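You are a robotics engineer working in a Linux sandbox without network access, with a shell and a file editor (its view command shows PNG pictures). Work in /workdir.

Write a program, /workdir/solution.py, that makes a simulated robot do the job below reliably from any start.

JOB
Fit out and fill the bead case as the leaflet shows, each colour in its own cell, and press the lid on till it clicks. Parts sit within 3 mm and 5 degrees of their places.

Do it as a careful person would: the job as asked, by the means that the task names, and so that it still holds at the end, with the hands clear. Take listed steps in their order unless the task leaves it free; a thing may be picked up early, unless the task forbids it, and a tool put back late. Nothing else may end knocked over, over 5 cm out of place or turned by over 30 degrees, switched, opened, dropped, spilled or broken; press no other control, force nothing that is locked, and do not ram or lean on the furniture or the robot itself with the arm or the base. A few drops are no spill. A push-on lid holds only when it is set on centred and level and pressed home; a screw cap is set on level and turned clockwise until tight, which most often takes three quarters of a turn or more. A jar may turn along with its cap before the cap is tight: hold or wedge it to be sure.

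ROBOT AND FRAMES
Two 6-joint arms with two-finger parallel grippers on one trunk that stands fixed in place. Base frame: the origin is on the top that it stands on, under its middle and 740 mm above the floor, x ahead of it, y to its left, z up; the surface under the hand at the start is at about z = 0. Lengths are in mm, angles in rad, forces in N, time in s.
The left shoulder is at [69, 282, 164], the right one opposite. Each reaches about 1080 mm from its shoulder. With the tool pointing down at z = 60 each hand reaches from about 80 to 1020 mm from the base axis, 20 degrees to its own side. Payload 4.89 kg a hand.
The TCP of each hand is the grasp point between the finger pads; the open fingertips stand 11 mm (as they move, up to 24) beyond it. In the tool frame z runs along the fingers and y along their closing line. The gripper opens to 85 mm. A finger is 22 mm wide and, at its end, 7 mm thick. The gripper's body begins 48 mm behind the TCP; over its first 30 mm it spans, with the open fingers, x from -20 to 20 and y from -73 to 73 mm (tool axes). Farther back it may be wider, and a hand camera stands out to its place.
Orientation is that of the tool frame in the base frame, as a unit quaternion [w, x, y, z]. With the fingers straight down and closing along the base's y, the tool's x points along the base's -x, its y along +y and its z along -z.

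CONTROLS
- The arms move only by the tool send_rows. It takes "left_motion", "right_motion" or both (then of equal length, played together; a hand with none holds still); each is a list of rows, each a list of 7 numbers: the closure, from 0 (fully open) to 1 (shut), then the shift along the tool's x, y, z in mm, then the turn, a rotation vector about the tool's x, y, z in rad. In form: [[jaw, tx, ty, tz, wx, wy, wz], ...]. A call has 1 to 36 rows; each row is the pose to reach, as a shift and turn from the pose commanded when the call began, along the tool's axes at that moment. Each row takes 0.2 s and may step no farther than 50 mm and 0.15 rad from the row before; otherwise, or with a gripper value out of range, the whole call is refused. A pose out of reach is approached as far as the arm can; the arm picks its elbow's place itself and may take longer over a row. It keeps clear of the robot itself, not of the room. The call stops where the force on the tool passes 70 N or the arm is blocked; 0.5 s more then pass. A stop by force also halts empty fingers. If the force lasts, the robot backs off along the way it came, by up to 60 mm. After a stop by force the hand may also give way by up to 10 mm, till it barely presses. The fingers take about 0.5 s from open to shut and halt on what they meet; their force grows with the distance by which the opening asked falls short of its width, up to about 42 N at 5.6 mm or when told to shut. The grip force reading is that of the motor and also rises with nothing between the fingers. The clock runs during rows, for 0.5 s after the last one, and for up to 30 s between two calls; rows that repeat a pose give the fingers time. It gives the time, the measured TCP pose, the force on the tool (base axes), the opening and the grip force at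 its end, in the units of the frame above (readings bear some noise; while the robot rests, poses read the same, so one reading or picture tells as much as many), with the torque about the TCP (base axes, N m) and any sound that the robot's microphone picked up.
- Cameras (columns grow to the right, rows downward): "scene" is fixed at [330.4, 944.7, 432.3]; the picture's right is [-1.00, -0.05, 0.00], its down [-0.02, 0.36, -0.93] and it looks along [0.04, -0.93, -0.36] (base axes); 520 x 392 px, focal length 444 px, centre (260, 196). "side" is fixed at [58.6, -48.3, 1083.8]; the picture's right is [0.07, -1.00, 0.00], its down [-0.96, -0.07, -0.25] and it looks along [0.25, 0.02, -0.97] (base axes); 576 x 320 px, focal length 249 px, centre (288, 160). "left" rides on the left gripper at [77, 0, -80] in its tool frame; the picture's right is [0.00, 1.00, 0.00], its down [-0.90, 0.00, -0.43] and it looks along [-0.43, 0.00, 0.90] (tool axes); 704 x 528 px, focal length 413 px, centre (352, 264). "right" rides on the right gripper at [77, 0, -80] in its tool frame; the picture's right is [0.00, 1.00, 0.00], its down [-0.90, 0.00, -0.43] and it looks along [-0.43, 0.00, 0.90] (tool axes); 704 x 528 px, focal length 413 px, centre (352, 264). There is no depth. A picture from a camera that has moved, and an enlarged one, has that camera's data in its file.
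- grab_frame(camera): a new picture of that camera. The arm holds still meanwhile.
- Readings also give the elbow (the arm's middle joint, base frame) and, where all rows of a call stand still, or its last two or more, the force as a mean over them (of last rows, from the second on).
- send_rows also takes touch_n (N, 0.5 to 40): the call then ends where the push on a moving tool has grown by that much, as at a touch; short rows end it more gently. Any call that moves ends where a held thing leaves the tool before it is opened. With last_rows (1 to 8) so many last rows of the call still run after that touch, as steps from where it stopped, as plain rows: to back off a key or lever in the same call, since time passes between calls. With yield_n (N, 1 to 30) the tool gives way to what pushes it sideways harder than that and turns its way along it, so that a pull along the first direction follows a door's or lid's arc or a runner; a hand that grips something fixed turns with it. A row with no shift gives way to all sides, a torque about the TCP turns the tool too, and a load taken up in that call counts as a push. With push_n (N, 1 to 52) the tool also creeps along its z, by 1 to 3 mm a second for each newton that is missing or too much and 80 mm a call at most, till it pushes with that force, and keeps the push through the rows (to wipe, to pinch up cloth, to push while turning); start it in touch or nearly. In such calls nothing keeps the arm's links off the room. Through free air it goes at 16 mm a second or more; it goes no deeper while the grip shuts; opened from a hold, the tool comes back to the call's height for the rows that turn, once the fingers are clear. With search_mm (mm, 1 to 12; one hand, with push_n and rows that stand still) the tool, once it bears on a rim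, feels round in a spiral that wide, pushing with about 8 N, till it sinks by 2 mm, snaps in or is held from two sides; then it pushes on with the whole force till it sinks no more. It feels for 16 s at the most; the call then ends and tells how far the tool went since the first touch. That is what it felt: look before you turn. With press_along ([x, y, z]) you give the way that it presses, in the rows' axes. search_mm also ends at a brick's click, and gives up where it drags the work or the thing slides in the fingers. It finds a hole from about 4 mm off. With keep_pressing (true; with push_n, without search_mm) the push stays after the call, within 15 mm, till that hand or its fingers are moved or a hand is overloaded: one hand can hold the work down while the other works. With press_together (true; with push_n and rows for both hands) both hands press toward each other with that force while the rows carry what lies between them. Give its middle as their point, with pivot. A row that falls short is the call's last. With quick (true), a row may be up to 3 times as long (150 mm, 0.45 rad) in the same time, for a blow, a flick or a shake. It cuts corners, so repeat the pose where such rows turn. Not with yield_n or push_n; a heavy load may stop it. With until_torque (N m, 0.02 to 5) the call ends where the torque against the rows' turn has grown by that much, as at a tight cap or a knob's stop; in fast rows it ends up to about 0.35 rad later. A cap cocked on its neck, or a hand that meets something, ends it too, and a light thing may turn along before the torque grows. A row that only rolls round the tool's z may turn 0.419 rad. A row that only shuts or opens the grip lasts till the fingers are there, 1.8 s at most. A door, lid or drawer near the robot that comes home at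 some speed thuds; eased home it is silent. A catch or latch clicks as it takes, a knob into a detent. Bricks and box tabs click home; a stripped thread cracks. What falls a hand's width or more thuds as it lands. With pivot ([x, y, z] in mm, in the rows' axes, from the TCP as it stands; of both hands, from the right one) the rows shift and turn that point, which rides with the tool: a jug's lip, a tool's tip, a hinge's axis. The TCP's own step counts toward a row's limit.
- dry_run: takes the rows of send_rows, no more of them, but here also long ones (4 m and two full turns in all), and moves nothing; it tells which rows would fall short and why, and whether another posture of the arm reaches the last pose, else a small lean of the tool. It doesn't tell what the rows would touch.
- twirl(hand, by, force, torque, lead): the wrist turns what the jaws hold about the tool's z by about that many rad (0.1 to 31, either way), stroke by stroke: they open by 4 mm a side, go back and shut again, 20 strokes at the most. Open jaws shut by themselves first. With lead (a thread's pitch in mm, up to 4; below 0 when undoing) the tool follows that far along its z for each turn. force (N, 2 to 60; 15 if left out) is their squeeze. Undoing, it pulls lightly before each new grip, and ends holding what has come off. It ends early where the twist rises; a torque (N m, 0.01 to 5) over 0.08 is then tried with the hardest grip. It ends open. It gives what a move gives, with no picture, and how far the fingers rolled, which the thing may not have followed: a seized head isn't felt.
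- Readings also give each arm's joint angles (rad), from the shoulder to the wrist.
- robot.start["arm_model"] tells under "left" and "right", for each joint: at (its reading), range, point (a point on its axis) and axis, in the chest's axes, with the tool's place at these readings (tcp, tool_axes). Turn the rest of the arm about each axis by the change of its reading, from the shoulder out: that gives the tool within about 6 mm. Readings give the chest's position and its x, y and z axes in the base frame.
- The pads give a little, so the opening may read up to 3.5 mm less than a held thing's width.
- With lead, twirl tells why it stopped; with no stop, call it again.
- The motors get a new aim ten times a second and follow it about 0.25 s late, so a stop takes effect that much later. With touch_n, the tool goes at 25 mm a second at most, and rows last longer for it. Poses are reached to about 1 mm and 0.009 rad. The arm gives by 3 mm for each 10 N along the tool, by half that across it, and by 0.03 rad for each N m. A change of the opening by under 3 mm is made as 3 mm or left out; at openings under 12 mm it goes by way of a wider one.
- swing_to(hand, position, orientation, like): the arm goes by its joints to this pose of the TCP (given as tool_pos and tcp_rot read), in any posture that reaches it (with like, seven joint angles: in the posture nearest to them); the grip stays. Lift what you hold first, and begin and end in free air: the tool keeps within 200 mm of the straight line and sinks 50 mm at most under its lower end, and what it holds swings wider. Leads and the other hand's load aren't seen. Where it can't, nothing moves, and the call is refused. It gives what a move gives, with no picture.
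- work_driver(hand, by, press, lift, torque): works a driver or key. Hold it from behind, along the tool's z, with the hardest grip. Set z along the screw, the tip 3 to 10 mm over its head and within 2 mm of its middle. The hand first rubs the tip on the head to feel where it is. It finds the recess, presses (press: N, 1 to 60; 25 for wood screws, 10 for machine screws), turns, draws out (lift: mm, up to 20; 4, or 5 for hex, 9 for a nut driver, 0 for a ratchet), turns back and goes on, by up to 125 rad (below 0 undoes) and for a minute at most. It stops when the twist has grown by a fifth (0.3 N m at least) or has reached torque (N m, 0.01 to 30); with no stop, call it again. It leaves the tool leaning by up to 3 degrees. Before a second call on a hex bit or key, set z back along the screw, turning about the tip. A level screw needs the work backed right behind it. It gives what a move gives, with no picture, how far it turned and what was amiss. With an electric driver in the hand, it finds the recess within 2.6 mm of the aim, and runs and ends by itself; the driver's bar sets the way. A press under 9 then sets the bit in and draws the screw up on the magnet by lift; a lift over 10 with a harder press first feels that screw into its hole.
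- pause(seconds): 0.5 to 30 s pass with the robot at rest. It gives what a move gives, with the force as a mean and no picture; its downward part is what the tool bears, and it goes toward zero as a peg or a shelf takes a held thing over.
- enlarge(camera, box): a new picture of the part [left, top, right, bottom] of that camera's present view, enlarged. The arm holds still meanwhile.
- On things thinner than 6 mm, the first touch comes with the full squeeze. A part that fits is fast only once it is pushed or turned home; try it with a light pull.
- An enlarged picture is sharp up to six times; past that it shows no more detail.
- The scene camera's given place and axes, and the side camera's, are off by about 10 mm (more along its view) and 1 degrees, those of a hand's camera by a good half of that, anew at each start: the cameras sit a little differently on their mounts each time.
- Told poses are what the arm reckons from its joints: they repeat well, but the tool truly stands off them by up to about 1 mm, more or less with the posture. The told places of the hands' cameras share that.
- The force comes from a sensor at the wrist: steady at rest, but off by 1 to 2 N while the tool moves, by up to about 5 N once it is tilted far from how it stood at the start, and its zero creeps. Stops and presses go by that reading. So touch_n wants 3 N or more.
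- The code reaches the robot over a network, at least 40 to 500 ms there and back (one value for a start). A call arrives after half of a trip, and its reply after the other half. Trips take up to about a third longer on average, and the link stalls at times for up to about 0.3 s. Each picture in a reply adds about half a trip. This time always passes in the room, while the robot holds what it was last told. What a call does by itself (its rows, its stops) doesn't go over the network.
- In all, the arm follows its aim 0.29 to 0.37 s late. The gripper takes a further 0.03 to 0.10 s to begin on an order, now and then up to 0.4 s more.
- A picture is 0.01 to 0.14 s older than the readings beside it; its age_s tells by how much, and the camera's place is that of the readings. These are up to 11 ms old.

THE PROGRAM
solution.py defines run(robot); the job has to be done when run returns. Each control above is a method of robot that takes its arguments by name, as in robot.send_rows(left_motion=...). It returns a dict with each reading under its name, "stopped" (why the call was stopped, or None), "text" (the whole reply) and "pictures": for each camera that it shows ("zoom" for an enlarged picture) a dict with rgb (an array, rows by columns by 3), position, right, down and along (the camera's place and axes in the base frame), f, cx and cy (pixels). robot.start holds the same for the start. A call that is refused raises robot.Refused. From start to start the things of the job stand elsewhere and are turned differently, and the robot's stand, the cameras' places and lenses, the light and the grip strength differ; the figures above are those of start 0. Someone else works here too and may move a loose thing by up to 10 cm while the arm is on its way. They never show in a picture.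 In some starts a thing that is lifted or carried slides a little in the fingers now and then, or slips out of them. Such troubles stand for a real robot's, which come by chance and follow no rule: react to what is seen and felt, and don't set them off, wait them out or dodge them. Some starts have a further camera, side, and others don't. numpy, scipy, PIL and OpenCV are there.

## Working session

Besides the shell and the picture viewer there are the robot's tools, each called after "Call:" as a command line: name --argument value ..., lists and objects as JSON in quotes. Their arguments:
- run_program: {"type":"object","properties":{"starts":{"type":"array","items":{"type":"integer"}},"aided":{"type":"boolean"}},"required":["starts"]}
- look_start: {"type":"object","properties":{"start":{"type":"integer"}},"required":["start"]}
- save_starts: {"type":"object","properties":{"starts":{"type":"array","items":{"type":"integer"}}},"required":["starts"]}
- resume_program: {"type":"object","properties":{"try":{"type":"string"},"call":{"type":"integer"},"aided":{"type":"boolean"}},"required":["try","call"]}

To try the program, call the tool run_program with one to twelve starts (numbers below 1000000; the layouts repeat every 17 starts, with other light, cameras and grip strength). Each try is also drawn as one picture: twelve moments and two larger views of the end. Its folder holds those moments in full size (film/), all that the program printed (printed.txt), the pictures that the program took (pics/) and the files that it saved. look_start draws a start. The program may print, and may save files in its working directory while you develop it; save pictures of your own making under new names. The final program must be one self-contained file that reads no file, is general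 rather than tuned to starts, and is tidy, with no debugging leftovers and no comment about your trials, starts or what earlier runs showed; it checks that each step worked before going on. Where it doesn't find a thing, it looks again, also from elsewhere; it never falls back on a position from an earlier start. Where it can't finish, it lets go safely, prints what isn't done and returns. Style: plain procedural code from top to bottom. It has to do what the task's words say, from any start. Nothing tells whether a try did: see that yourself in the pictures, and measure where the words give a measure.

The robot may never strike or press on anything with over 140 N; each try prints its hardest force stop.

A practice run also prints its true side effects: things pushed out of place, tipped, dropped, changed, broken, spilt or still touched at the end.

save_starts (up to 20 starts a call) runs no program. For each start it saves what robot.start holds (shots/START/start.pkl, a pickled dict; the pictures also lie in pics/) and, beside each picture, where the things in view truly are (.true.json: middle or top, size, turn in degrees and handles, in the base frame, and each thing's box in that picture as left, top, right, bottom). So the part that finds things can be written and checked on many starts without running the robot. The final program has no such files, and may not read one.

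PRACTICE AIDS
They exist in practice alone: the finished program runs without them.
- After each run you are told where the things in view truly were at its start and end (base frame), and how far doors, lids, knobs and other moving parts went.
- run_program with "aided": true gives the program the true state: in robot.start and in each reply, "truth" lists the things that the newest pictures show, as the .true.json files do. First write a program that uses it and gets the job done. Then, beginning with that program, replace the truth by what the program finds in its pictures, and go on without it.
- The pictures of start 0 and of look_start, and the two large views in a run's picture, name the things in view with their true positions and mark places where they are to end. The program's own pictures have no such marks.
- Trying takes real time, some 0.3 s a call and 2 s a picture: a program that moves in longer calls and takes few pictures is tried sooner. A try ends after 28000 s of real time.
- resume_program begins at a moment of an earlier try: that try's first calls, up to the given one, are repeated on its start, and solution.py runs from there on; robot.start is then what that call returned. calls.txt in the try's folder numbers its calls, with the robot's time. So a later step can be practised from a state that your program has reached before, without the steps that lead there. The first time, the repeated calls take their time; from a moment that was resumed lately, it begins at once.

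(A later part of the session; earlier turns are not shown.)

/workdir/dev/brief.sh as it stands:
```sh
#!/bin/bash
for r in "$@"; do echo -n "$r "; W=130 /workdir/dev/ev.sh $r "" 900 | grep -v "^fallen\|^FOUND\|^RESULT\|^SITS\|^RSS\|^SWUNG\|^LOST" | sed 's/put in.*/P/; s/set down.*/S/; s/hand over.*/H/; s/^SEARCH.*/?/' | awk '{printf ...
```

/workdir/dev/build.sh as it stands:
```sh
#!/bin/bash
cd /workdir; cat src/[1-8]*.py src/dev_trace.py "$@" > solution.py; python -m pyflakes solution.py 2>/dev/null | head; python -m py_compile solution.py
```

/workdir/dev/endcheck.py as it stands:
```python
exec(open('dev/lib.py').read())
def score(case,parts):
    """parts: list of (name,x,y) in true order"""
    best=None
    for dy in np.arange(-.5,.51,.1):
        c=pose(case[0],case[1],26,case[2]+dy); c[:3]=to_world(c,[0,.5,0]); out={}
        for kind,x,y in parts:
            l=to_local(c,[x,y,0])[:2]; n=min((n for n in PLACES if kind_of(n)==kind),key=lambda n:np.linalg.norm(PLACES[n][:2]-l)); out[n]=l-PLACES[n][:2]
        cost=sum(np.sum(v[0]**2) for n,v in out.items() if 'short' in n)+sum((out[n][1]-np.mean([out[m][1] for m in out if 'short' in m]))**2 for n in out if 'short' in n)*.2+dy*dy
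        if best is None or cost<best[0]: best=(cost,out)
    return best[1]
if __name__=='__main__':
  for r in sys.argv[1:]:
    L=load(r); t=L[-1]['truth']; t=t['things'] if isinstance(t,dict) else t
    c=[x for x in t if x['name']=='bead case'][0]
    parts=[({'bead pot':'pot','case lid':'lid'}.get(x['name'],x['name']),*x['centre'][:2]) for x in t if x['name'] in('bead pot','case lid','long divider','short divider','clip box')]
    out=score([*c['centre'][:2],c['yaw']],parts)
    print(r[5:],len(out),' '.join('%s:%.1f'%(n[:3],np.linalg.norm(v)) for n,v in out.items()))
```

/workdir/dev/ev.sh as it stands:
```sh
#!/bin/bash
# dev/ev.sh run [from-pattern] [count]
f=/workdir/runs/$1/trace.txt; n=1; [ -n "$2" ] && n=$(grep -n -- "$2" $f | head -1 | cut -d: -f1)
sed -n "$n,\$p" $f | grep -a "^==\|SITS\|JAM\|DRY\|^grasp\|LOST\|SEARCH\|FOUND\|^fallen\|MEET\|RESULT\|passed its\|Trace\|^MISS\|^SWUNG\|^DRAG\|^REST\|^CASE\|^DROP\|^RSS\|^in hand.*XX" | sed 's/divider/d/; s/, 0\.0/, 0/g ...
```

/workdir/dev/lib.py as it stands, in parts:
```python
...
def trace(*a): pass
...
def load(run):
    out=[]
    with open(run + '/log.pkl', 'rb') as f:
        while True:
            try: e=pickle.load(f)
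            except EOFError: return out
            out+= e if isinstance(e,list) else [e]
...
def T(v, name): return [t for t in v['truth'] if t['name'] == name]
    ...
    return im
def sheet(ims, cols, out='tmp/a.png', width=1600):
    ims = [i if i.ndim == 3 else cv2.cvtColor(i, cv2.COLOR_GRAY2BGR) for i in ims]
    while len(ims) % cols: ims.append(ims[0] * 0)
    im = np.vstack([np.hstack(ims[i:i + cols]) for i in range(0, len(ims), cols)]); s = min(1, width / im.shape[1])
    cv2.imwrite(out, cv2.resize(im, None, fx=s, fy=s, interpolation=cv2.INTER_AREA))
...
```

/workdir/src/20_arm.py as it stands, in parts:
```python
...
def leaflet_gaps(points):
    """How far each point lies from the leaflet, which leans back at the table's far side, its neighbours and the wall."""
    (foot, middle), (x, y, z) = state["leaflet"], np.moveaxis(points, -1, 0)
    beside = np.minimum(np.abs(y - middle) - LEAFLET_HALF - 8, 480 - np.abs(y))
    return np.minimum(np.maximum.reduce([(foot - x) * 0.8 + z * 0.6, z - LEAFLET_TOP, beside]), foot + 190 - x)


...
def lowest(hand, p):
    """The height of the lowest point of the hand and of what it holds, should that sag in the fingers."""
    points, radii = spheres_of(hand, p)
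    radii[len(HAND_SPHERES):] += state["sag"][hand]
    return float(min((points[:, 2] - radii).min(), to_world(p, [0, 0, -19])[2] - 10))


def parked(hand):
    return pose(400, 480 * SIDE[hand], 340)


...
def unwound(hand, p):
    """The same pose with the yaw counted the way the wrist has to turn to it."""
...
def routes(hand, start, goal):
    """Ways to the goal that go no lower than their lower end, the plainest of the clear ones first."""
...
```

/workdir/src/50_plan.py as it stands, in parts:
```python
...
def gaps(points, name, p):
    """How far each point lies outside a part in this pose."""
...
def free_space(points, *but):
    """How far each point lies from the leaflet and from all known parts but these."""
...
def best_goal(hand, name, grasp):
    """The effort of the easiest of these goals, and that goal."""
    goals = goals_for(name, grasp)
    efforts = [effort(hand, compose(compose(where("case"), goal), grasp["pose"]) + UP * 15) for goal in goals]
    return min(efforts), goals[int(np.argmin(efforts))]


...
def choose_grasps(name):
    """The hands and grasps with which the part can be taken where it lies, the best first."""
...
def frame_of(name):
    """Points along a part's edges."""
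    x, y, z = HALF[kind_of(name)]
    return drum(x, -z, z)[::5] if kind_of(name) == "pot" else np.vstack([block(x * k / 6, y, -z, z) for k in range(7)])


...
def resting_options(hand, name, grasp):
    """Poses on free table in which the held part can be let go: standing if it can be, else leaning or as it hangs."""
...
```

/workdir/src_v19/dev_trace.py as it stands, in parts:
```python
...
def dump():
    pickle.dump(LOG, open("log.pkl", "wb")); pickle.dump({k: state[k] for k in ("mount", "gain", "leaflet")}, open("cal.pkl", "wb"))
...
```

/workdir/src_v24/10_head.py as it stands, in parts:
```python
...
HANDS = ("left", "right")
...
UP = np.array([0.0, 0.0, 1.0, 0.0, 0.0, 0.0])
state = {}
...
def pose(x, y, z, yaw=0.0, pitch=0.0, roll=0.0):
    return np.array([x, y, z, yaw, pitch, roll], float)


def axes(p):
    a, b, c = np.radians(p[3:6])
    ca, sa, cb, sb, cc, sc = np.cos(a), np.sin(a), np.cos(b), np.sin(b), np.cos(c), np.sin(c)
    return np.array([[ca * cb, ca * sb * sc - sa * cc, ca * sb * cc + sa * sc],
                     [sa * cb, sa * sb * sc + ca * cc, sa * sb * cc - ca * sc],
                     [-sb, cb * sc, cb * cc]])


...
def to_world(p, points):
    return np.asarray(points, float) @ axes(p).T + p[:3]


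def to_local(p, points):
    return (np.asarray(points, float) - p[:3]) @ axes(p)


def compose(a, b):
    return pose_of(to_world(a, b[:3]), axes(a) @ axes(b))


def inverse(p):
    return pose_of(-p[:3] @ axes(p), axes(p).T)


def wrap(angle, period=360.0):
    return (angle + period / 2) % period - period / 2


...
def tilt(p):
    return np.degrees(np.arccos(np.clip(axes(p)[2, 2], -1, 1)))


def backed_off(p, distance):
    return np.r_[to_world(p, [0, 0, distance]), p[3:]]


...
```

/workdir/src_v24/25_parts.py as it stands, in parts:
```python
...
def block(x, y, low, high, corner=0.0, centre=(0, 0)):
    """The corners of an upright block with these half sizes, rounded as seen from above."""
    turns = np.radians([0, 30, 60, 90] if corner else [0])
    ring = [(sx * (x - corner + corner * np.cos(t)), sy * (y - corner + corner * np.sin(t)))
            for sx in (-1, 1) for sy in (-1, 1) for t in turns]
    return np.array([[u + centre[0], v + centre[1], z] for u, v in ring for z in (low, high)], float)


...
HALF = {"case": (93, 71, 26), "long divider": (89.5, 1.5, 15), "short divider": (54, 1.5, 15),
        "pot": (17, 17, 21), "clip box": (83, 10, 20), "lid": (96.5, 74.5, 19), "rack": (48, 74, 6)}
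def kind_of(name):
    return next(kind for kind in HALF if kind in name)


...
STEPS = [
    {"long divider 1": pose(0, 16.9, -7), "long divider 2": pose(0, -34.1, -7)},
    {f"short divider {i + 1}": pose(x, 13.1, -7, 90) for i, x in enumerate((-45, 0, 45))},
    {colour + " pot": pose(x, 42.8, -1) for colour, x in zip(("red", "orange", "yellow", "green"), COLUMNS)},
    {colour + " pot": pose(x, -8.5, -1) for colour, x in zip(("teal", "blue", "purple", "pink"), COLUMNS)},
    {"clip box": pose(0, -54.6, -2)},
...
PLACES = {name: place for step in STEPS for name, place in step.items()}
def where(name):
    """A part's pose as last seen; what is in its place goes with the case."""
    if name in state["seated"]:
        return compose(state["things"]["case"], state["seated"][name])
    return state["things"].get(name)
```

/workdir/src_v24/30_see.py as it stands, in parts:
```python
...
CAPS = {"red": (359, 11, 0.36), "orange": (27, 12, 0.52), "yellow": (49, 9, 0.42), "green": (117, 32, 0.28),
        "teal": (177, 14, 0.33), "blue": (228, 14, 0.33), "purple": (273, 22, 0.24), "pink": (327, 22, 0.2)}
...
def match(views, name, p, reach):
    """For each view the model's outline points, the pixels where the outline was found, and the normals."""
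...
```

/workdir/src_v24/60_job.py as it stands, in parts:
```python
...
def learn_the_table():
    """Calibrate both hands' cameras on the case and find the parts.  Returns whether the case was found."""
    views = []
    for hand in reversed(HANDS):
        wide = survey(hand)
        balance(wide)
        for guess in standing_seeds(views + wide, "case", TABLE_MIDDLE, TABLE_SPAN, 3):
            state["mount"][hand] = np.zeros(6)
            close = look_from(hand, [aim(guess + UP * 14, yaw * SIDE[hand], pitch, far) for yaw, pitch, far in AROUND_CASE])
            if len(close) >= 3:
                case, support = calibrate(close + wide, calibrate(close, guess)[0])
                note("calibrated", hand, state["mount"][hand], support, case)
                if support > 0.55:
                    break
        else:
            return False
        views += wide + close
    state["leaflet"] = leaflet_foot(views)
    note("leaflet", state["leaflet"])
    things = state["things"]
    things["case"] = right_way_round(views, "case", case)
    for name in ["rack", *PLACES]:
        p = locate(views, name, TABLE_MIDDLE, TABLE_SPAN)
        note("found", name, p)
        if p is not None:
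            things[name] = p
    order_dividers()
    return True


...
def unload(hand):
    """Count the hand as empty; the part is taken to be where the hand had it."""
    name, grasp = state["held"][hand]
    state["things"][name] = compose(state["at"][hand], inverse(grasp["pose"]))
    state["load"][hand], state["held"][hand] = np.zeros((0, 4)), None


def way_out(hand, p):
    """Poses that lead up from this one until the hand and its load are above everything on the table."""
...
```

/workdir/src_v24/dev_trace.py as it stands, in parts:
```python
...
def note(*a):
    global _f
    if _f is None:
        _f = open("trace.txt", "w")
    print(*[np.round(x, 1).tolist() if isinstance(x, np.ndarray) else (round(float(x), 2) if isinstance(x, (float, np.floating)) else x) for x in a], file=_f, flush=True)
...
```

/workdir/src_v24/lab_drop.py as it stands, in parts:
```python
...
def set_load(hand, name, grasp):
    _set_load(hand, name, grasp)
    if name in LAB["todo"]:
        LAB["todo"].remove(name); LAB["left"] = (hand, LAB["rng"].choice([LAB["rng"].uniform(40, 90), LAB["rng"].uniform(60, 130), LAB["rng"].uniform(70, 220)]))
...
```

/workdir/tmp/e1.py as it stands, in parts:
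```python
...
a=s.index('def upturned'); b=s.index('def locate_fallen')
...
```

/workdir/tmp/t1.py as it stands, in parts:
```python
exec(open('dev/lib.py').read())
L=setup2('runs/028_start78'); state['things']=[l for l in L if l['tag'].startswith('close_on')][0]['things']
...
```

Call:
run_program --starts '[80,81,82,83,84,95]' --aided true

```text
start 80: the program ran to its end; ended at 957 s after 716 calls; force stops 0; side effects: none; picture: runs/029_start80/film.png
truly, at the start (base frame, mm): bead case middle [332.0, 0.0, 26.0], turned -90.0 degrees; long divider middle [440.0, 230.0, 19.0], turned -112.0 degrees; long divider middle [409.0, 242.0, 19.0], turned -112.0 degrees; short divider middle [317.0, 279.0, 19.0], turned -112.0 degrees; short divider middle [348.0, 266.0, 19.0], turned -112.0 degrees; short divider middle [379.0, 254.0, 19.0], turned -112.0 degrees; bead pot middle [315.0, -222.0, 21.0], turned 11.0 degrees; bead pot middle [235.0, -140.0, 21.0], turned 131.0 degrees; bead pot middle [118.0, 203.0, 21.0], turned 93.0 degrees; bead pot middle [121.0, -262.0, 21.0], turned 121.0 degrees; bead pot middle [227.0, 258.0, 21.0], turned -75.0 degrees; bead pot middle [129.0, -199.0, 21.0], turned 86.0 degrees; bead pot middle [477.0, -73.0, 21.0], turned -93.0 degrees; bead pot middle [305.0, 140.0, 21.0], turned 36.0 degrees; clip box middle [158.0, -19.0, 20.0], turned 90.0 degrees; case lid middle [439.0, -216.0, 19.0], turned -91.0 degrees
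truly, at the end (base frame, mm): bead case middle [332.0, -2.0, 26.0], turned -91.0 degrees; long divider middle [349.0, -2.0, 19.0], turned -91.0 degrees; long divider middle [298.0, -2.0, 19.0], turned -91.0 degrees; short divider middle [345.0, -47.0, 19.0], turned 0.0 degrees; short divider middle [346.0, -2.0, 19.0], turned 0.0 degrees; short divider middle [345.0, 43.0, 19.0], turned 0.0 degrees; bead pot middle [375.0, 65.0, 25.0], turned 75.0 degrees; bead pot middle [376.0, 20.0, 25.0], turned 66.0 degrees; bead pot middle [374.0, -25.0, 25.0], turned 33.0 degrees; bead pot middle [374.0, -70.0, 25.0], turned -169.0 degrees; bead pot middle [325.0, 67.0, 25.0], turned -122.0 degrees; bead pot middle [325.0, 20.0, 25.0], turned 161.0 degrees; bead pot middle [324.0, -24.0, 25.0], turned -34.0 degrees; bead pot middle [323.0, -69.0, 25.0], turned -25.0 degrees; clip box middle [278.0, -1.0, 24.0], turned 89.0 degrees; case lid middle [332.0, -2.0, 63.0], turned -90.0 degrees
The case is filled and its lid is on.

start 81: the program ran to its end; ended at 902 s after 641 calls; force stops 0; side effects: none; picture: runs/029_start81/film.png
truly, at the start (base frame, mm): bead case middle [362.0, -39.0, 26.0], turned -92.0 degrees; long divider middle [481.0, 238.0, 19.0], turned -91.0 degrees; long divider middle [448.0, 238.0, 19.0], turned -91.0 degrees; short divider middle [349.0, 239.0, 19.0], turned -91.0 degrees; short divider middle [382.0, 239.0, 19.0], turned -91.0 degrees; short divider middle [415.0, 239.0, 19.0], turned -91.0 degrees; bead pot middle [226.0, -79.0, 21.0], turned 43.0 degrees; bead pot middle [402.0, -181.0, 21.0], turned -59.0 degrees; bead pot middle [352.0, 107.0, 21.0], turned 49.0 degrees; bead pot middle [191.0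, -247.0, 21.0], turned -8.0 degrees; bead pot middle [194.0, 254.0, 21.0], turned 115.0 degrees; bead pot middle [75.0, -113.0, 21.0], turned 43.0 degrees; bead pot middle [272.0, -232.0, 21.0], turned 134.0 degrees; bead pot middle [229.0, 314.0, 21.0], turned -7.0 degrees; clip box middle [180.0, 79.0, 20.0], turned 94.0 degrees; case lid middle [433.0, -333.0, 19.0], turned -89.0 degrees
truly, at the end (base frame, mm): bead case middle [364.0, -41.0, 26.0], turned -92.0 degrees; long divider middle [381.0, -42.0, 19.0], turned -92.0 degrees; long divider middle [330.0, -40.0, 19.0], turned -92.0 degrees; short divider middle [376.0, -87.0, 19.0], turned -2.0 degrees; short divider middle [378.0, -41.0, 19.0], turned -2.0 degrees; short divider middle [379.0, 4.0, 19.0], turned -2.0 degrees; bead pot middle [410.0, 26.0, 25.0], turned 99.0 degrees; bead pot middle [408.0, -20.0, 25.0], turned -2.0 degrees; bead pot middle [406.0, -65.0, 25.0], turned 103.0 degrees; bead pot middle [404.0, -109.0, 25.0], turned 54.0 degrees; bead pot middle [358.0, 28.0, 25.0], turned 54.0 degrees; bead pot middle [357.0, -17.0, 25.0], turned 100.0 degrees; bead pot middle [355.0, -63.0, 25.0], turned -168.0 degrees; bead pot middle [354.0, -109.0, 25.0], turned -68.0 degrees; clip box middle [309.0, -39.0, 24.0], turned 88.0 degrees; case lid middle [364.0, -41.0, 63.0], turned -92.0 degrees
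The case is filled and its lid is on.

start 82: the program ran to its end; ended at 884 s after 639 calls; force stops 0; side effects: none; picture: runs/029_start82/film.png
truly, at the start (base frame, mm): bead case middle [293.0, 22.0, 26.0], turned -94.0 degrees; long divider middle [459.0, 221.0, 19.0], turned -86.0 degrees; long divider middle [426.0, 218.0, 19.0], turned -86.0 degrees; short divider middle [328.0, 211.0, 19.0], turned -86.0 degrees; short divider middle [360.0, 213.0, 19.0], turned -86.0 degrees; short divider middle [393.0, 216.0, 19.0], turned -86.0 degrees; bead pot middle [130.0, -291.0, 21.0], turned 168.0 degrees; bead pot middle [421.0, 7.0, 21.0], turned -13.0 degrees; bead pot middle [555.0, 320.0, 21.0], turned -14.0 degrees; bead pot middle [234.0, -227.0, 21.0], turned 7.0 degrees; bead pot middle [334.0, 324.0, 21.0], turned -128.0 degrees; bead pot middle [38.0, -131.0, 21.0], turned -56.0 degrees; bead pot middle [99.0, 126.0, 21.0], turned 73.0 degrees; bead pot middle [485.0, -24.0, 21.0], turned -52.0 degrees; clip box middle [125.0, -13.0, 20.0], turned 80.0 degrees; case lid middle [407.0, -330.0, 19.0], turned -114.0 degrees
truly, at the end (base frame, mm): bead case middle [294.0, 20.0, 26.0], turned -95.0 degrees; long divider middle [311.0, 18.0, 19.0], turned -95.0 degrees; long divider middle [260.0, 23.0, 19.0], turned -95.0 degrees; short divider middle [303.0, -26.0, 19.0], turned -5.0 degrees; short divider middle [307.0, 19.0, 19.0], turned -5.0 degrees; short divider middle [310.0, 64.0, 19.0], turned -5.0 degrees; bead pot middle [341.0, 84.0, 25.0], turned -128.0 degrees; bead pot middle [338.0, 38.0, 25.0], turned 44.0 degrees; bead pot middle [335.0, -6.0, 25.0], turned -83.0 degrees; bead pot middle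 [331.0, -51.0, 25.0], turned 64.0 degrees; bead pot middle [291.0, 88.0, 25.0], turned 165.0 degrees; bead pot middle [287.0, 42.0, 25.0], turned 0.0 degrees; bead pot middle [284.0, -2.0, 25.0], turned -5.0 degrees; bead pot middle [280.0, -45.0, 25.0], turned 3.0 degrees; clip box middle [239.0, 24.0, 24.0], turned 85.0 degrees; case lid middle [294.0, 20.0, 63.0], turned -95.0 degrees
The case is filled and its lid is on.

start 83: the program ran to its end; ended at 840 s after 622 calls; force stops 0; side effects: none; picture: runs/029_start83/film.png
truly, at the start (base frame, mm): bead case middle [337.0, -12.0, 26.0], turned -91.0 degrees; long divider middle [442.0, 212.0, 19.0], turned -80.0 degrees; long divider middle [409.0, 207.0, 19.0], turned -80.0 degrees; short divider middle [312.0, 189.0, 19.0], turned -80.0 degrees; short divider middle [344.0, 195.0, 19.0], turned -80.0 degrees; short divider middle [377.0, 201.0, 19.0], turned -80.0 degrees; bead pot middle [459.0, -102.0, 21.0], turned 94.0 degrees; bead pot middle [463.0, -24.0, 21.0], turned -44.0 degrees; bead pot middle [471.0, 46.0, 21.0], turned -78.0 degrees; bead pot middle [160.0, -261.0, 21.0], turned -87.0 degrees; bead pot middle [232.0, 277.0, 21.0], turned 64.0 degrees; bead pot middle [220.0, -77.0, 21.0], turned 105.0 degrees; bead pot middle [496.0, 284.0, 21.0], turned -13.0 degrees; bead pot middle [325.0, 348.0, 21.0], turned -125.0 degrees; clip box middle [192.0, 63.0, 20.0], turned -79.0 degrees; case lid middle [350.0, -291.0, 19.0], turned -103.0 degrees
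truly, at the end (base frame, mm): bead case middle [337.0, -14.0, 26.0], turned -91.0 degrees; long divider middle [354.0, -14.0, 19.0], turned -91.0 degrees; long divider middle [303.0, -14.0, 19.0], turned -91.0 degrees; short divider middle [350.0, -59.0, 19.0], turned -1.0 degrees; short divider middle [350.0, -14.0, 19.0], turned -1.0 degrees; short divider middle [351.0, 30.0, 19.0], turned -1.0 degrees; bead pot middle [380.0, 54.0, 25.0], turned 33.0 degrees; bead pot middle [379.0, 8.0, 25.0], turned -103.0 degrees; bead pot middle [379.0, -38.0, 25.0], turned -140.0 degrees; bead pot middle [379.0, -84.0, 25.0], turned -29.0 degrees; bead pot middle [331.0, 54.0, 25.0], turned 4.0 degrees; bead pot middle [329.0, 9.0, 25.0], turned 175.0 degrees; bead pot middle [328.0, -36.0, 25.0], turned -74.0 degrees; bead pot middle [328.0, -81.0, 25.0], turned 174.0 degrees; clip box middle [283.0, -13.0, 24.0], turned -91.0 degrees; case lid middle [337.0, -14.0, 63.0], turned -91.0 degrees
The case is filled and its lid is on.

start 84: the program ran to its end; ended at 1093 s after 644 calls; force stops 0; side effects: none; picture: runs/029_start84/film.png
truly, at the start (base frame, mm): bead case middle [269.0, -17.0, 26.0], turned -88.0 degrees; long divider middle [430.0, 257.0, 19.0], turned -86.0 degrees; long divider middle [397.0, 255.0, 19.0], turned -86.0 degrees; short divider middle [298.0, 247.0, 19.0], turned -86.0 degrees; short divider middle [331.0, 250.0, 19.0], turned -86.0 degrees; short divider middle [364.0, 252.0, 19.0], turned -86.0 degrees; bead pot middle [66.0, 101.0, 21.0], turned -75.0 degrees; bead pot middle [269.0, -229.0, 21.0], turned -88.0 degrees; bead pot middle [310.0, 347.0, 21.0], turned 49.0 degrees; bead pot middle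 [91.0, -274.0, 21.0], turned 6.0 degrees; bead pot middle [234.0, 345.0, 21.0], turned -76.0 degrees; bead pot middle [421.0, -71.0, 21.0], turned 4.0 degrees; bead pot middle [507.0, 290.0, 21.0], turned 69.0 degrees; bead pot middle [131.0, -146.0, 21.0], turned 168.0 degrees; clip box middle [159.0, 203.0, 20.0], turned 120.0 degrees; case lid middle [428.0, -338.0, 19.0], turned -93.0 degrees
truly, at the end (base frame, mm): bead case middle [269.0, -17.0, 26.0], turned -88.0 degrees; long divider middle [287.0, -17.0, 19.0], turned -88.0 degrees; long divider middle [236.0, -18.0, 19.0], turned -88.0 degrees; short divider middle [285.0, -62.0, 19.0], turned 2.0 degrees; short divider middle [283.0, -17.0, 19.0], turned 2.0 degrees; short divider middle [281.0, 29.0, 19.0], turned 2.0 degrees; bead pot middle [311.0, 52.0, 25.0], turned -136.0 degrees; bead pot middle [311.0, 6.0, 25.0], turned -32.0 degrees; bead pot middle [314.0, -38.0, 25.0], turned -9.0 degrees; bead pot middle [315.0, -84.0, 25.0], turned 68.0 degrees; bead pot middle [259.0, 50.0, 25.0], turned -134.0 degrees; bead pot middle [261.0, 5.0, 25.0], turned 67.0 degrees; bead pot middle [262.0, -40.0, 25.0], turned 26.0 degrees; bead pot middle [264.0, -84.0, 25.0], turned -129.0 degrees; clip box middle [216.0, -18.0, 24.0], turned 92.0 degrees; case lid middle [270.0, -17.0, 63.0], turned -88.0 degrees
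The case is filled and its lid is on.

start 95: the program ran to its end; ended at 894 s after 627 calls; force stops 0; side effects: none; picture: runs/029_start95/film.png
truly, at the start (base frame, mm): bead case middle [330.0, 27.0, 26.0], turned -178.0 degrees; long divider middle [479.0, 225.0, 19.0], turned -90.0 degrees; long divider middle [446.0, 225.0, 19.0], turned -90.0 degrees; short divider middle [347.0, 225.0, 19.0], turned -90.0 degrees; short divider middle [380.0, 225.0, 19.0], turned -90.0 degrees; short divider middle [413.0, 225.0, 19.0], turned -90.0 degrees; bead pot middle [341.0, -219.0, 21.0], turned -173.0 degrees; bead pot middle [344.0, -124.0, 21.0], turned -49.0 degrees; bead pot middle [171.0, 107.0, 21.0], turned -7.0 degrees; bead pot middle [279.0, -120.0, 21.0], turned -175.0 degrees; bead pot middle [284.0, 330.0, 21.0], turned -108.0 degrees; bead pot middle [214.0, -161.0, 21.0], turned 179.0 degrees; bead pot middle [412.0, 136.0, 21.0], turned 92.0 degrees; bead pot middle [172.0, 228.0, 21.0], turned 140.0 degrees; clip box middle [104.0, -101.0, 20.0], turned 100.0 degrees; case lid middle [487.0, -291.0, 19.0], turned 67.0 degrees
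truly, at the end (base frame, mm): bead case middle [330.0, 27.0, 26.0], turned -179.0 degrees; long divider middle [330.0, 10.0, 19.0], turned 1.0 degrees; long divider middle [329.0, 61.0, 19.0], turned 1.0 degrees; short divider middle [285.0, 13.0, 19.0], turned -89.0 degrees; short divider middle [330.0, 13.0, 19.0], turned -89.0 degrees; short divider middle [375.0, 14.0, 19.0], turned -89.0 degrees; bead pot middle [398.0, -15.0, 25.0], turned 156.0 degrees; bead pot middle [353.0, -16.0, 25.0], turned -78.0 degrees; bead pot middle [308.0, -17.0, 25.0], turned 26.0 degrees; bead pot middle [262.0, -17.0, 25.0], turned 152.0 degrees; bead pot middle [396.0, 36.0, 25.0], turned -79.0 degrees; bead pot middle [353.0, 35.0, 25.0], turned 151.0 degrees; bead pot middle [308.0, 34.0, 25.0], turned 166.0 degrees; bead pot middle [262.0, 35.0, 25.0], turned 170.0 degrees; clip box middle [329.0, 81.0, 24.0], turned -179.0 degrees; case lid middle [330.0, 26.0, 63.0], turned 1.0 degrees
The case is filled and its lid is on.
```

```bash
cd /workdir; dev/brief.sh $(ls runs | grep ^029) | grep .; python dev/endcheck.py runs/029_*
```

```text
029_start80 |long1: P |long2: P |short1: P |short2: P |short3: P |red: P |orange: P ? P |yellow: S REST P |green: S REST P |teal: P |blue: P |purple: P |pink: P |clip: P |lid: P 
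029_start81 |long1: P |long2: P |short1: P |short2: P |short3: P |red: P |orange: P |yellow: P |green: S REST P |teal: S REST P |blue: P |purple: P |pink: S REST P |clip: P |lid: P 
029_start82 |long1: P |long2: P |short1: P |short2: P |short3: P |red: S REST P ? P |orange: P |yellow: P |green: P |teal: P |blue: P |purple: P |pink: P |clip: P |lid: P 
029_start83 |long1: P |long2: P |short1: P |short2: P |short3: P |red: P |orange: P |yellow: P |green: S REST P |teal: S REST P |blue: P |purple: P |pink: P |clip: P |lid: P 
029_start84 |long1: P |long2: P |short1: P |short2: P |short3: P |red: P ? P |orange: P |yellow: P |green: S REST P |teal: S REST P |blue: P |purple: P |pink: P |clip: P |lid: P 
029_start95 |long1: P |long2: P |short1: P |short2: P |short3: P |red: P |orange: P |yellow: P |green: P |teal: P |blue: P |purple: P ? P |pink: S REST P |clip: P |lid: P 
029_start80 15 lon:0.5 lon:0.6 sho:0.2 sho:0.4 sho:1.2 red:1.1 ora:0.4 yel:1.0 gre:0.5 tea:1.2 blu:0.9 pur:0.5 pin:0.6 cli:0.4 lid:0.5
029_start81 15 lon:0.6 lon:0.4 sho:0.6 sho:0.6 sho:0.5 red:0.9 ora:0.1 yel:0.5 gre:1.5 tea:1.1 blu:1.3 pur:0.3 pin:0.6 cli:1.0 lid:0.5
029_start82 15 lon:0.6 lon:0.5 sho:0.7 sho:0.6 sho:1.4 red:1.9 ora:1.3 yel:0.2 gre:0.4 tea:0.8 blu:1.5 pur:0.3 pin:1.8 cli:1.3 lid:0.5
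029_start83 15 lon:0.5 lon:0.7 sho:0.3 sho:0.6 sho:0.8 red:1.8 ora:1.7 yel:1.2 gre:1.6 tea:0.8 blu:0.5 pur:0.7 pin:0.6 cli:0.1 lid:0.5
029_start84 15 lon:0.9 lon:0.6 sho:1.0 sho:0.6 sho:0.6 red:1.1 ora:1.1 yel:0.9 gre:0.9 tea:0.5 blu:0.8 pur:0.3 pin:1.1 cli:1.4 lid:0.5
029_start95 15 lon:0.5 lon:0.7 sho:0.3 sho:0.4 sho:0.2 red:0.5 ora:0.1 yel:0.4 gre:0.9 tea:1.6 blu:0.7 pur:0.9 pin:1.0 cli:0.3 lid:0.5
```

```bash
cd /workdir; cat > tmp/lay.py <<'E'
exec(open('dev/lib.py').read())
import re
lay={}
for f in sorted(glob.glob('runs/02*/trace.txt')+glob.glob('runs/019*/trace.txt')):
    n=int(f.split('start')[1].split('/')[0])%17; d={}
    for l in open(f,errors='ignore'):
        m=re.match(r'found (.*?) (\[.*\])',l)
        if m: d[m[1]]=np.array(eval(m[2]))
        if l.startswith('calibrated'): d['case']=np.array(eval(l[l.rindex('['):]))
        if l.startswith('leaflet'): d['leaflet']=eval(l[8:])
        if l.startswith('=='): break
    if len(d)==18 and isinstance(d['leaflet'],tuple): lay[n]=d
pickle.dump(lay,open('tmp/lay.pk','wb')); print(sorted(lay))
im=np.full((1100,700,3),255,np.uint8)
def px(p): return int(p[0]+60),int(550-p[1])
for n,d in lay.items():
    print(n,d['leaflet'],'case',d['case'][[0,1,3]].round(),'rack',d['rack'][[0,1,3]].round(),'clip',d['clip box'][[0,1,3]].round(),'lid',d['lid'][[0,1,3]].round(), 'min pot gap %.0f'%min(gaps(to_world(d[a],frame_of(a)),b,d[b]).min() for a in d for b in d if 'pot' in a and b not in(a,'leaflet')), 'leaf gap %.0f'%min(leaflet_gaps(to_world(d[a],frame_of(a))).min() for a in d if a!='leaflet' and not state.update(leaflet=d['leaflet'])))
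    for k,p in d.items():
        if k=='leaflet': cv2.line(im,px((p[0],p[1]-212)),px((p[0],p[1]+212)),(0,0,0))
        elif 'pot' in k: cv2.circle(im,px(p),17,(0,0,255))
        elif 'divider' not in k:
            x,y,z=HALF[k]; c=to_world(p,[[x,y,0],[-x,y,0],[-x,-y,0],[x,-y,0]]); cv2.polylines(im,[np.array([px(q) for q in c])],True,{'case':(255,0,0),'lid':(200,200,0),'rack':(0,120,200),'clip box':(0,160,0)}[k])
cv2.imwrite('tmp/a.png',cv2.rotate(im,cv2.ROTATE_90_COUNTERCLOCKWISE))
E
python tmp/lay.py
```

```text
[0, 1, 2, 3, 4, 5, 6, 7, 8, 9, 10, 11, 12, 13, 14, 15, 16]
5 (482, 48) case [272.  48.  92.] rack [332. 316.  88.] clip [135.  60. 112.] lid [ 301. -318.   -3.] min pot gap 34 leaf gap 54
6 (530, 102) case [346.  95.  91.] rack [378. 313.  74.] clip [158.  65. 136.] lid [ 394. -252.   95.] min pot gap 38 leaf gap 26
7 (482, 48) case [304.  50.  81.] rack [375. 266.  95.] clip [253. -92.  -2.] lid [ 370. -243.   95.] min pot gap 29 leaf gap 20
8 (521, 48) case [339.  24.  83.] rack [415. 321.  84.] clip [174. 300.  83.] lid [ 378. -239.   78.] min pot gap 36 leaf gap 27
9 (533, -75) case [344. -38.  94.] rack [406. 143.  89.] clip [236. -73. -88.] lid [ 362. -344.   79.] min pot gap 27 leaf gap 37
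0 (521, 120) case [313.  93.  90.] rack [390. 322.  96.] clip [164. 248. -15.] lid [ 393. -203.  102.] min pot gap 38 leaf gap 32
1 (530, 57) case [370.  51.  96.] rack [388. 276.  75.] clip [134. 207. 128.] lid [ 418. -184.   80.] min pot gap 28 leaf gap 15
3 (530, 6) case [345. -26.  83.] rack [381. 261.  66.] clip [148. -96.  75.] lid [ 387. -325.   90.] min pot gap 31 leaf gap 33
4 (515, 75) case [334.  84.  90.] rack [397. 299.  87.] clip [109. 119.  90.] lid [ 408. -130.   89.] min pot gap 32 leaf gap 20
2 (476, 12) case [303.  44.  94.] rack [342. 285.  87.] clip [ 173.  194. -176.] lid [ 337. -187.   82.] min pot gap 23 leaf gap 33
10 (509, 66) case [330.  25.   2.] rack [410. 224.  90.] clip [ 104. -102.  100.] lid [ 487. -292.   67.] min pot gap 15 leaf gap 20
11 (503, 12) case [313.  -1.  94.] rack [379. 200.  93.] clip [ 151. -158.  -18.] lid [ 467. -361.  172.] min pot gap 40 leaf gap 31
12 (530, -6) case [333.  -2.  90.] rack [380. 252.  68.] clip [157. -20.  90.] lid [ 438. -217.   89.] min pot gap 29 leaf gap 12
13 (533, 6) case [362. -38.  88.] rack [414. 240.  90.] clip [180.  80.  94.] lid [ 434. -332.   91.] min pot gap 30 leaf gap 21
14 (533, -6) case [294.  21.  86.] rack [391. 214.  94.] clip [125. -15.  80.] lid [ 406. -331.   66.] min pot gap 36 leaf gap 25
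15 (509, 27) case [338. -11.  89.] rack [375. 202. 100.] clip [192.  64. -79.] lid [ 351. -289.   77.] min pot gap 29 leaf gap 17
16 (482, -6) case [270. -18.  92.] rack [362. 252.  95.] clip [160. 201. -60.] lid [ 428. -340.   87.] min pot gap 31 leaf gap 21
```

View /workdir/tmp/a.png

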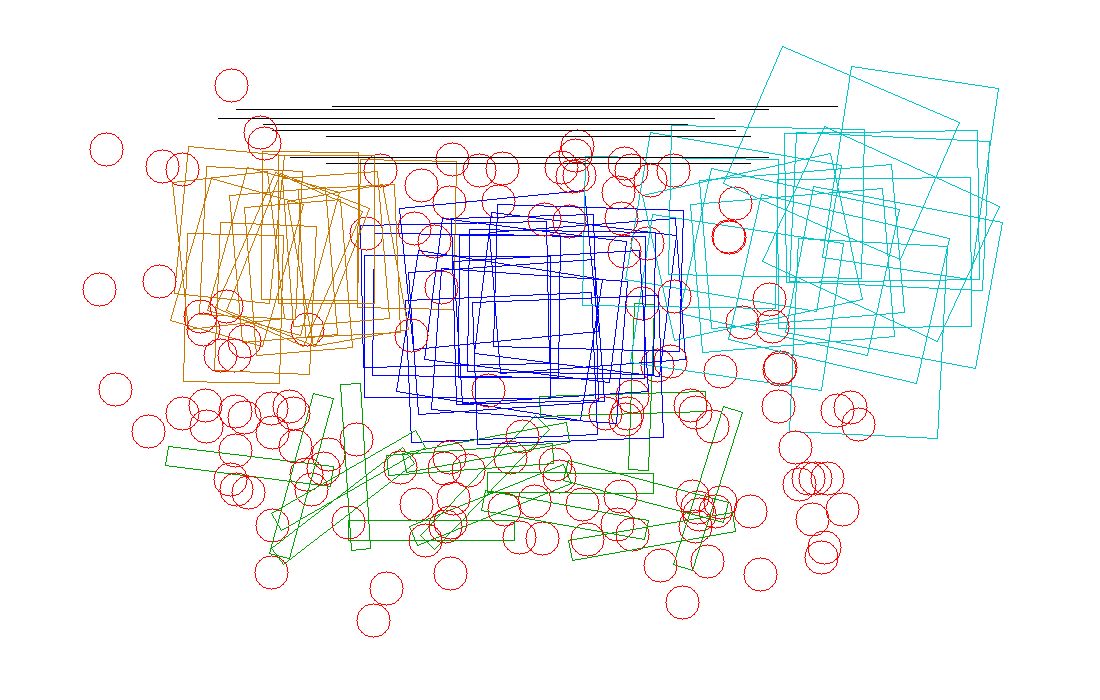

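```bash
cd /workdir; cat > dev/synth.py <<'E'
exec(open('dev/lib.py').read())
lay=list(pickle.load(open('tmp/lay.pk','rb')).values())
def layout(rng):
    while True:
        pick=lambda: lay[rng.integers(len(lay))]
        state['leaflet']=tuple(np.array(pick()['leaflet'])+rng.normal(size=2)*[8,25]); T={}; state['things']=T; state['seated']={}
        def ok(n,p):
            f=to_world(p,np.vstack([frame_of(n),block(*HALF[kind_of(n)][:2],0,1)]))
            if leaflet_gaps(f).min()<10 or f[:,0].min()<0 or np.abs(f[:,1]).max()>475: return False
            if min(np.hypot(f[:,0]-60,np.abs(f[:,1])-420))<120 or min(np.hypot(f[:,0]-20,f[:,1]))<55: return False
            for o,q in T.items():
                g=to_world(q,frame_of(o)); a=np.abs(to_local(q,f))[:,:2]-HALF[kind_of(o)][:2]; b=np.abs(to_local(p,g))[:,:2]-HALF[kind_of(n)][:2]
                if min(a.max(1).min(),b.max(1).min())<(16 if 'pot' in n else 22): return False
            return True
        for n in ['case','rack','lid','clip box']+[c+' pot' for c in CAPS]:
            for _ in range(200):
                p=pick()[n if 'pot' not in n else rng.choice(list(CAPS))+' pot'].copy(); p[:2]+=rng.normal(size=2)*25; p[3]+=rng.normal()*10
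                u=rng.random()
                if u<.2: p[3]+=90*rng.integers(4)
                elif u<.3 or n=='clip box': p[3]=rng.uniform(-180,180)
                if n=='case' and rng.random()<.5: p[3]+=180
                p[3]=wrap(p[3])
                if ok(n,p): T[n]=p; break
            else: break
        else:
            way=rng.choice([-1,1]) if rng.random()<.2 else np.sign(-axes(T['rack'])[0,1]) or 1
            for i,n in enumerate([n for n in PLACES if 'divider' in n]):
                T[n]=compose(T['rack'],pose(0,-way*(66-33*i),13,180*rng.integers(2)))
            return
for seed in range(int(sys.argv[1]),int(sys.argv[2])):
    rng=np.random.default_rng(seed); layout(rng); T=state['things']; out=[]; bad=False; state['rested']=[]
    state['at']={h:parked(h) for h in HANDS}
    for step in STEPS:
      for attempt in range(2):
        for name in step:
          if name in state['seated']: continue
          ev=''
          for _ in range(4):
            done=False
            for hand,grasp in choose_grasps(name):
                at=unwound(hand,compose(where(name),grasp['pose'])); start=backed_off(at,75); above=start if lowest(hand,start)>60 else way_out(hand,start)[1]
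                if next(routes(hand,parked(hand),unwound(hand,above)),None) is not None: break
                ev+='r'
            else: ev+='!nograsp'; break
            state['at'][hand]=at; before=where(name); set_load(hand,name,grasp); state['at'][hand]=way_out(hand,at)[1]
            if grasp['use']=='put in':
                goal=best_goal(hand,name,grasp)[1]; to=unwound(hand,compose(compose(where('case'),goal),grasp['pose'])+UP*((15 if name=='lid' else 57)+state['sag'][hand]))
                if next(routes(hand,state['at'][hand],to),None) is None: ev+='!noroute'
                unload(hand); state['seated'][name]=PLACES[name]; ev+='P'; break
            elif grasp['use']=='hand over': unload(hand); state['seated'][name]=PLACES[name]; ev+='H'; break
            for p in resting_options(hand,name,grasp):
                at=unwound(hand,compose(p,grasp['pose']))
                if next(routes(hand,state['at'][hand],way_out(hand,at)[1]),None) is not None: break
            else: ev+='!norest'; p=before
            unload(hand); T[name]=p; ev+='S' if tilt(p)<5 else 'L'
          if ev not in('P','SP') or ('pot' not in name and ev!='P'): out.append(f"{name}{np.round(where(name)[[0,1,3]]).astype(int).tolist() if name not in state['seated'] else np.round(before[[0,1,3]]).astype(int).tolist()}:{ev}")
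    print(seed,'FAIL' if len(state['seated'])<15 else 'ok',np.round(T['case'][[0,1,3]]).astype(int).tolist(),np.round(state['leaflet']).tolist(),*out,flush=True)
E
export OMP_NUM_THREADS=1; (timeout 550 python dev/synth.py 0 200 > tmp/o0.txt 2>&1 & timeout 550 python dev/synth.py 200 400 > tmp/o1.txt 2>&1; wait); cat tmp/o0.txt tmp/o1.txt | wc -l; cat tmp/o0.txt tmp/o1.txt | grep -c FAIL;  cat tmp/o0.txt tmp/o1.txt | grep ":" | cut -c1-260 | head -70
```

```text
92
0
2 ok [283, 7, -164] [529.0, -16.0] short divider 3[280, 200, -30]:SP
8 ok [304, 35, -92] [519.0, -40.0] clip box[260, 200, 0]:SP
9 ok [311, 49, 81] [532.0, -35.0] clip box[160, 180, 90]:SP
10 ok [277, -24, 93] [527.0, -14.0] short divider 3[260, 180, -30]:SP
16 ok [329, 89, 90] [481.0, 38.0] clip box[180, 200, -90]:SP
25 ok [248, 51, 90] [515.0, 62.0] long divider 1[400, 320, -150]:SP
27 ok [286, 20, -178] [488.0, 72.0] clip box[260, 220, 150]:SP
28 ok [281, 28, 95] [504.0, 6.0] clip box[260, 220, -180]:SP
31 ok [313, 8, 2] [478.0, 27.0] clip box[260, 200, 30]:SP
39 ok [313, 54, 3] [484.0, -1.0] clip box[260, 240, -30]:SP
43 ok [291, -51, -77] [520.0, 60.0] clip box[260, 140, 0]:SP
202 ok [303, 64, 105] [515.0, 21.0] clip box[260, 260, -30]:SP
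207 ok [323, -62, -78] [517.0, 106.0] clip box[200, 200, 90]:SP
208 ok [289, -33, 86] [497.0, -8.0] clip box[220, 220, 90]:SP
211 ok [355, -10, 66] [482.0, 21.0] clip box[260, 180, -180]:SP
213 ok [326, 1, -104] [474.0, 42.0] clip box[200, 180, 90]:SP
220 ok [333, 35, 91] [529.0, 14.0] clip box[200, 200, 60]:SP
222 ok [331, 55, 92] [537.0, 84.0] clip box[160, 180, -90]:SP
223 ok [327, 8, 94] [515.0, 97.0] clip box[240, 220, 150]:SP
229 ok [303, 33, -76] [481.0, 15.0] clip box[260, 180, -180]:SP
230 ok [302, 39, 85] [507.0, 53.0] clip box[220, 220, 150]:SP
236 ok [348, 13, 162] [489.0, 19.0] short divider 3[280, 180, 0]:SP
237 ok [326, 118, -99] [537.0, 36.0] clip box[180, 180, 90]:SP
242 ok [322, 43, 93] [515.0, 1.0] clip box[220, 220, -120]:SP
```

```bash
cd /workdir; cat > src/lab_shift.py <<'E'

# ---- shift lab: makes the believed places wrong, as if the things had been moved
import random
LABS = {}
_fit_in2 = fit_in
def shift(names):
    rng, T = LABS["rng"], state["things"]; c = T[names[0]]
    for _ in range(300):
        d, a = rng.choice([rng.uniform(8, 40), rng.uniform(30, 100), rng.uniform(30, 100)]), rng.uniform(0, 6.3)
        c2 = c + pose(d * np.cos(a), d * np.sin(a), 0, rng.uniform(-20, 20))
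        new = {n: compose(c2, compose(inverse(c), T[n])) for n in names}
        f = np.vstack([to_world(p, frame_of(n)) for n, p in new.items()])
        if free_space(f, *names, *state["seated"]).min() > 12 and f[:, 0].min() > 70 and np.abs(f[:, 1]).max() < 430:
            T.update(new); note("SHIFT", names[0], c2 - c); return
def fit_in(name, again):
    rng = LABS.setdefault("rng", random.Random(int(abs(where("case")[0]) * 1000)))
    if not again and name in state["things"]:
        if "divider" in name:
            if rng.random() < 0.35 and "rack" in state["things"]:
                shift(["rack"] + [n for n in state["things"] if "divider" in n and n not in state["seated"] and gaps(where(n)[None, :3] - [0, 0, 10], "rack", where("rack"))[0] < 0])
        elif rng.random() < (0.15 if "pot" in name else 0.7): shift([name])
        if rng.random() < (0.12 if "pot" in name else 0.5 if name in ("lid", "clip box") else 0.25): shift(["case"])
    _fit_in2(name, again)
E
sed -i 's/\\|^DROP/\\|^DROP\\|^SHIFT/' dev/ev.sh; dev/build.sh src/lab_shift.py
```

```text
(no output)
```

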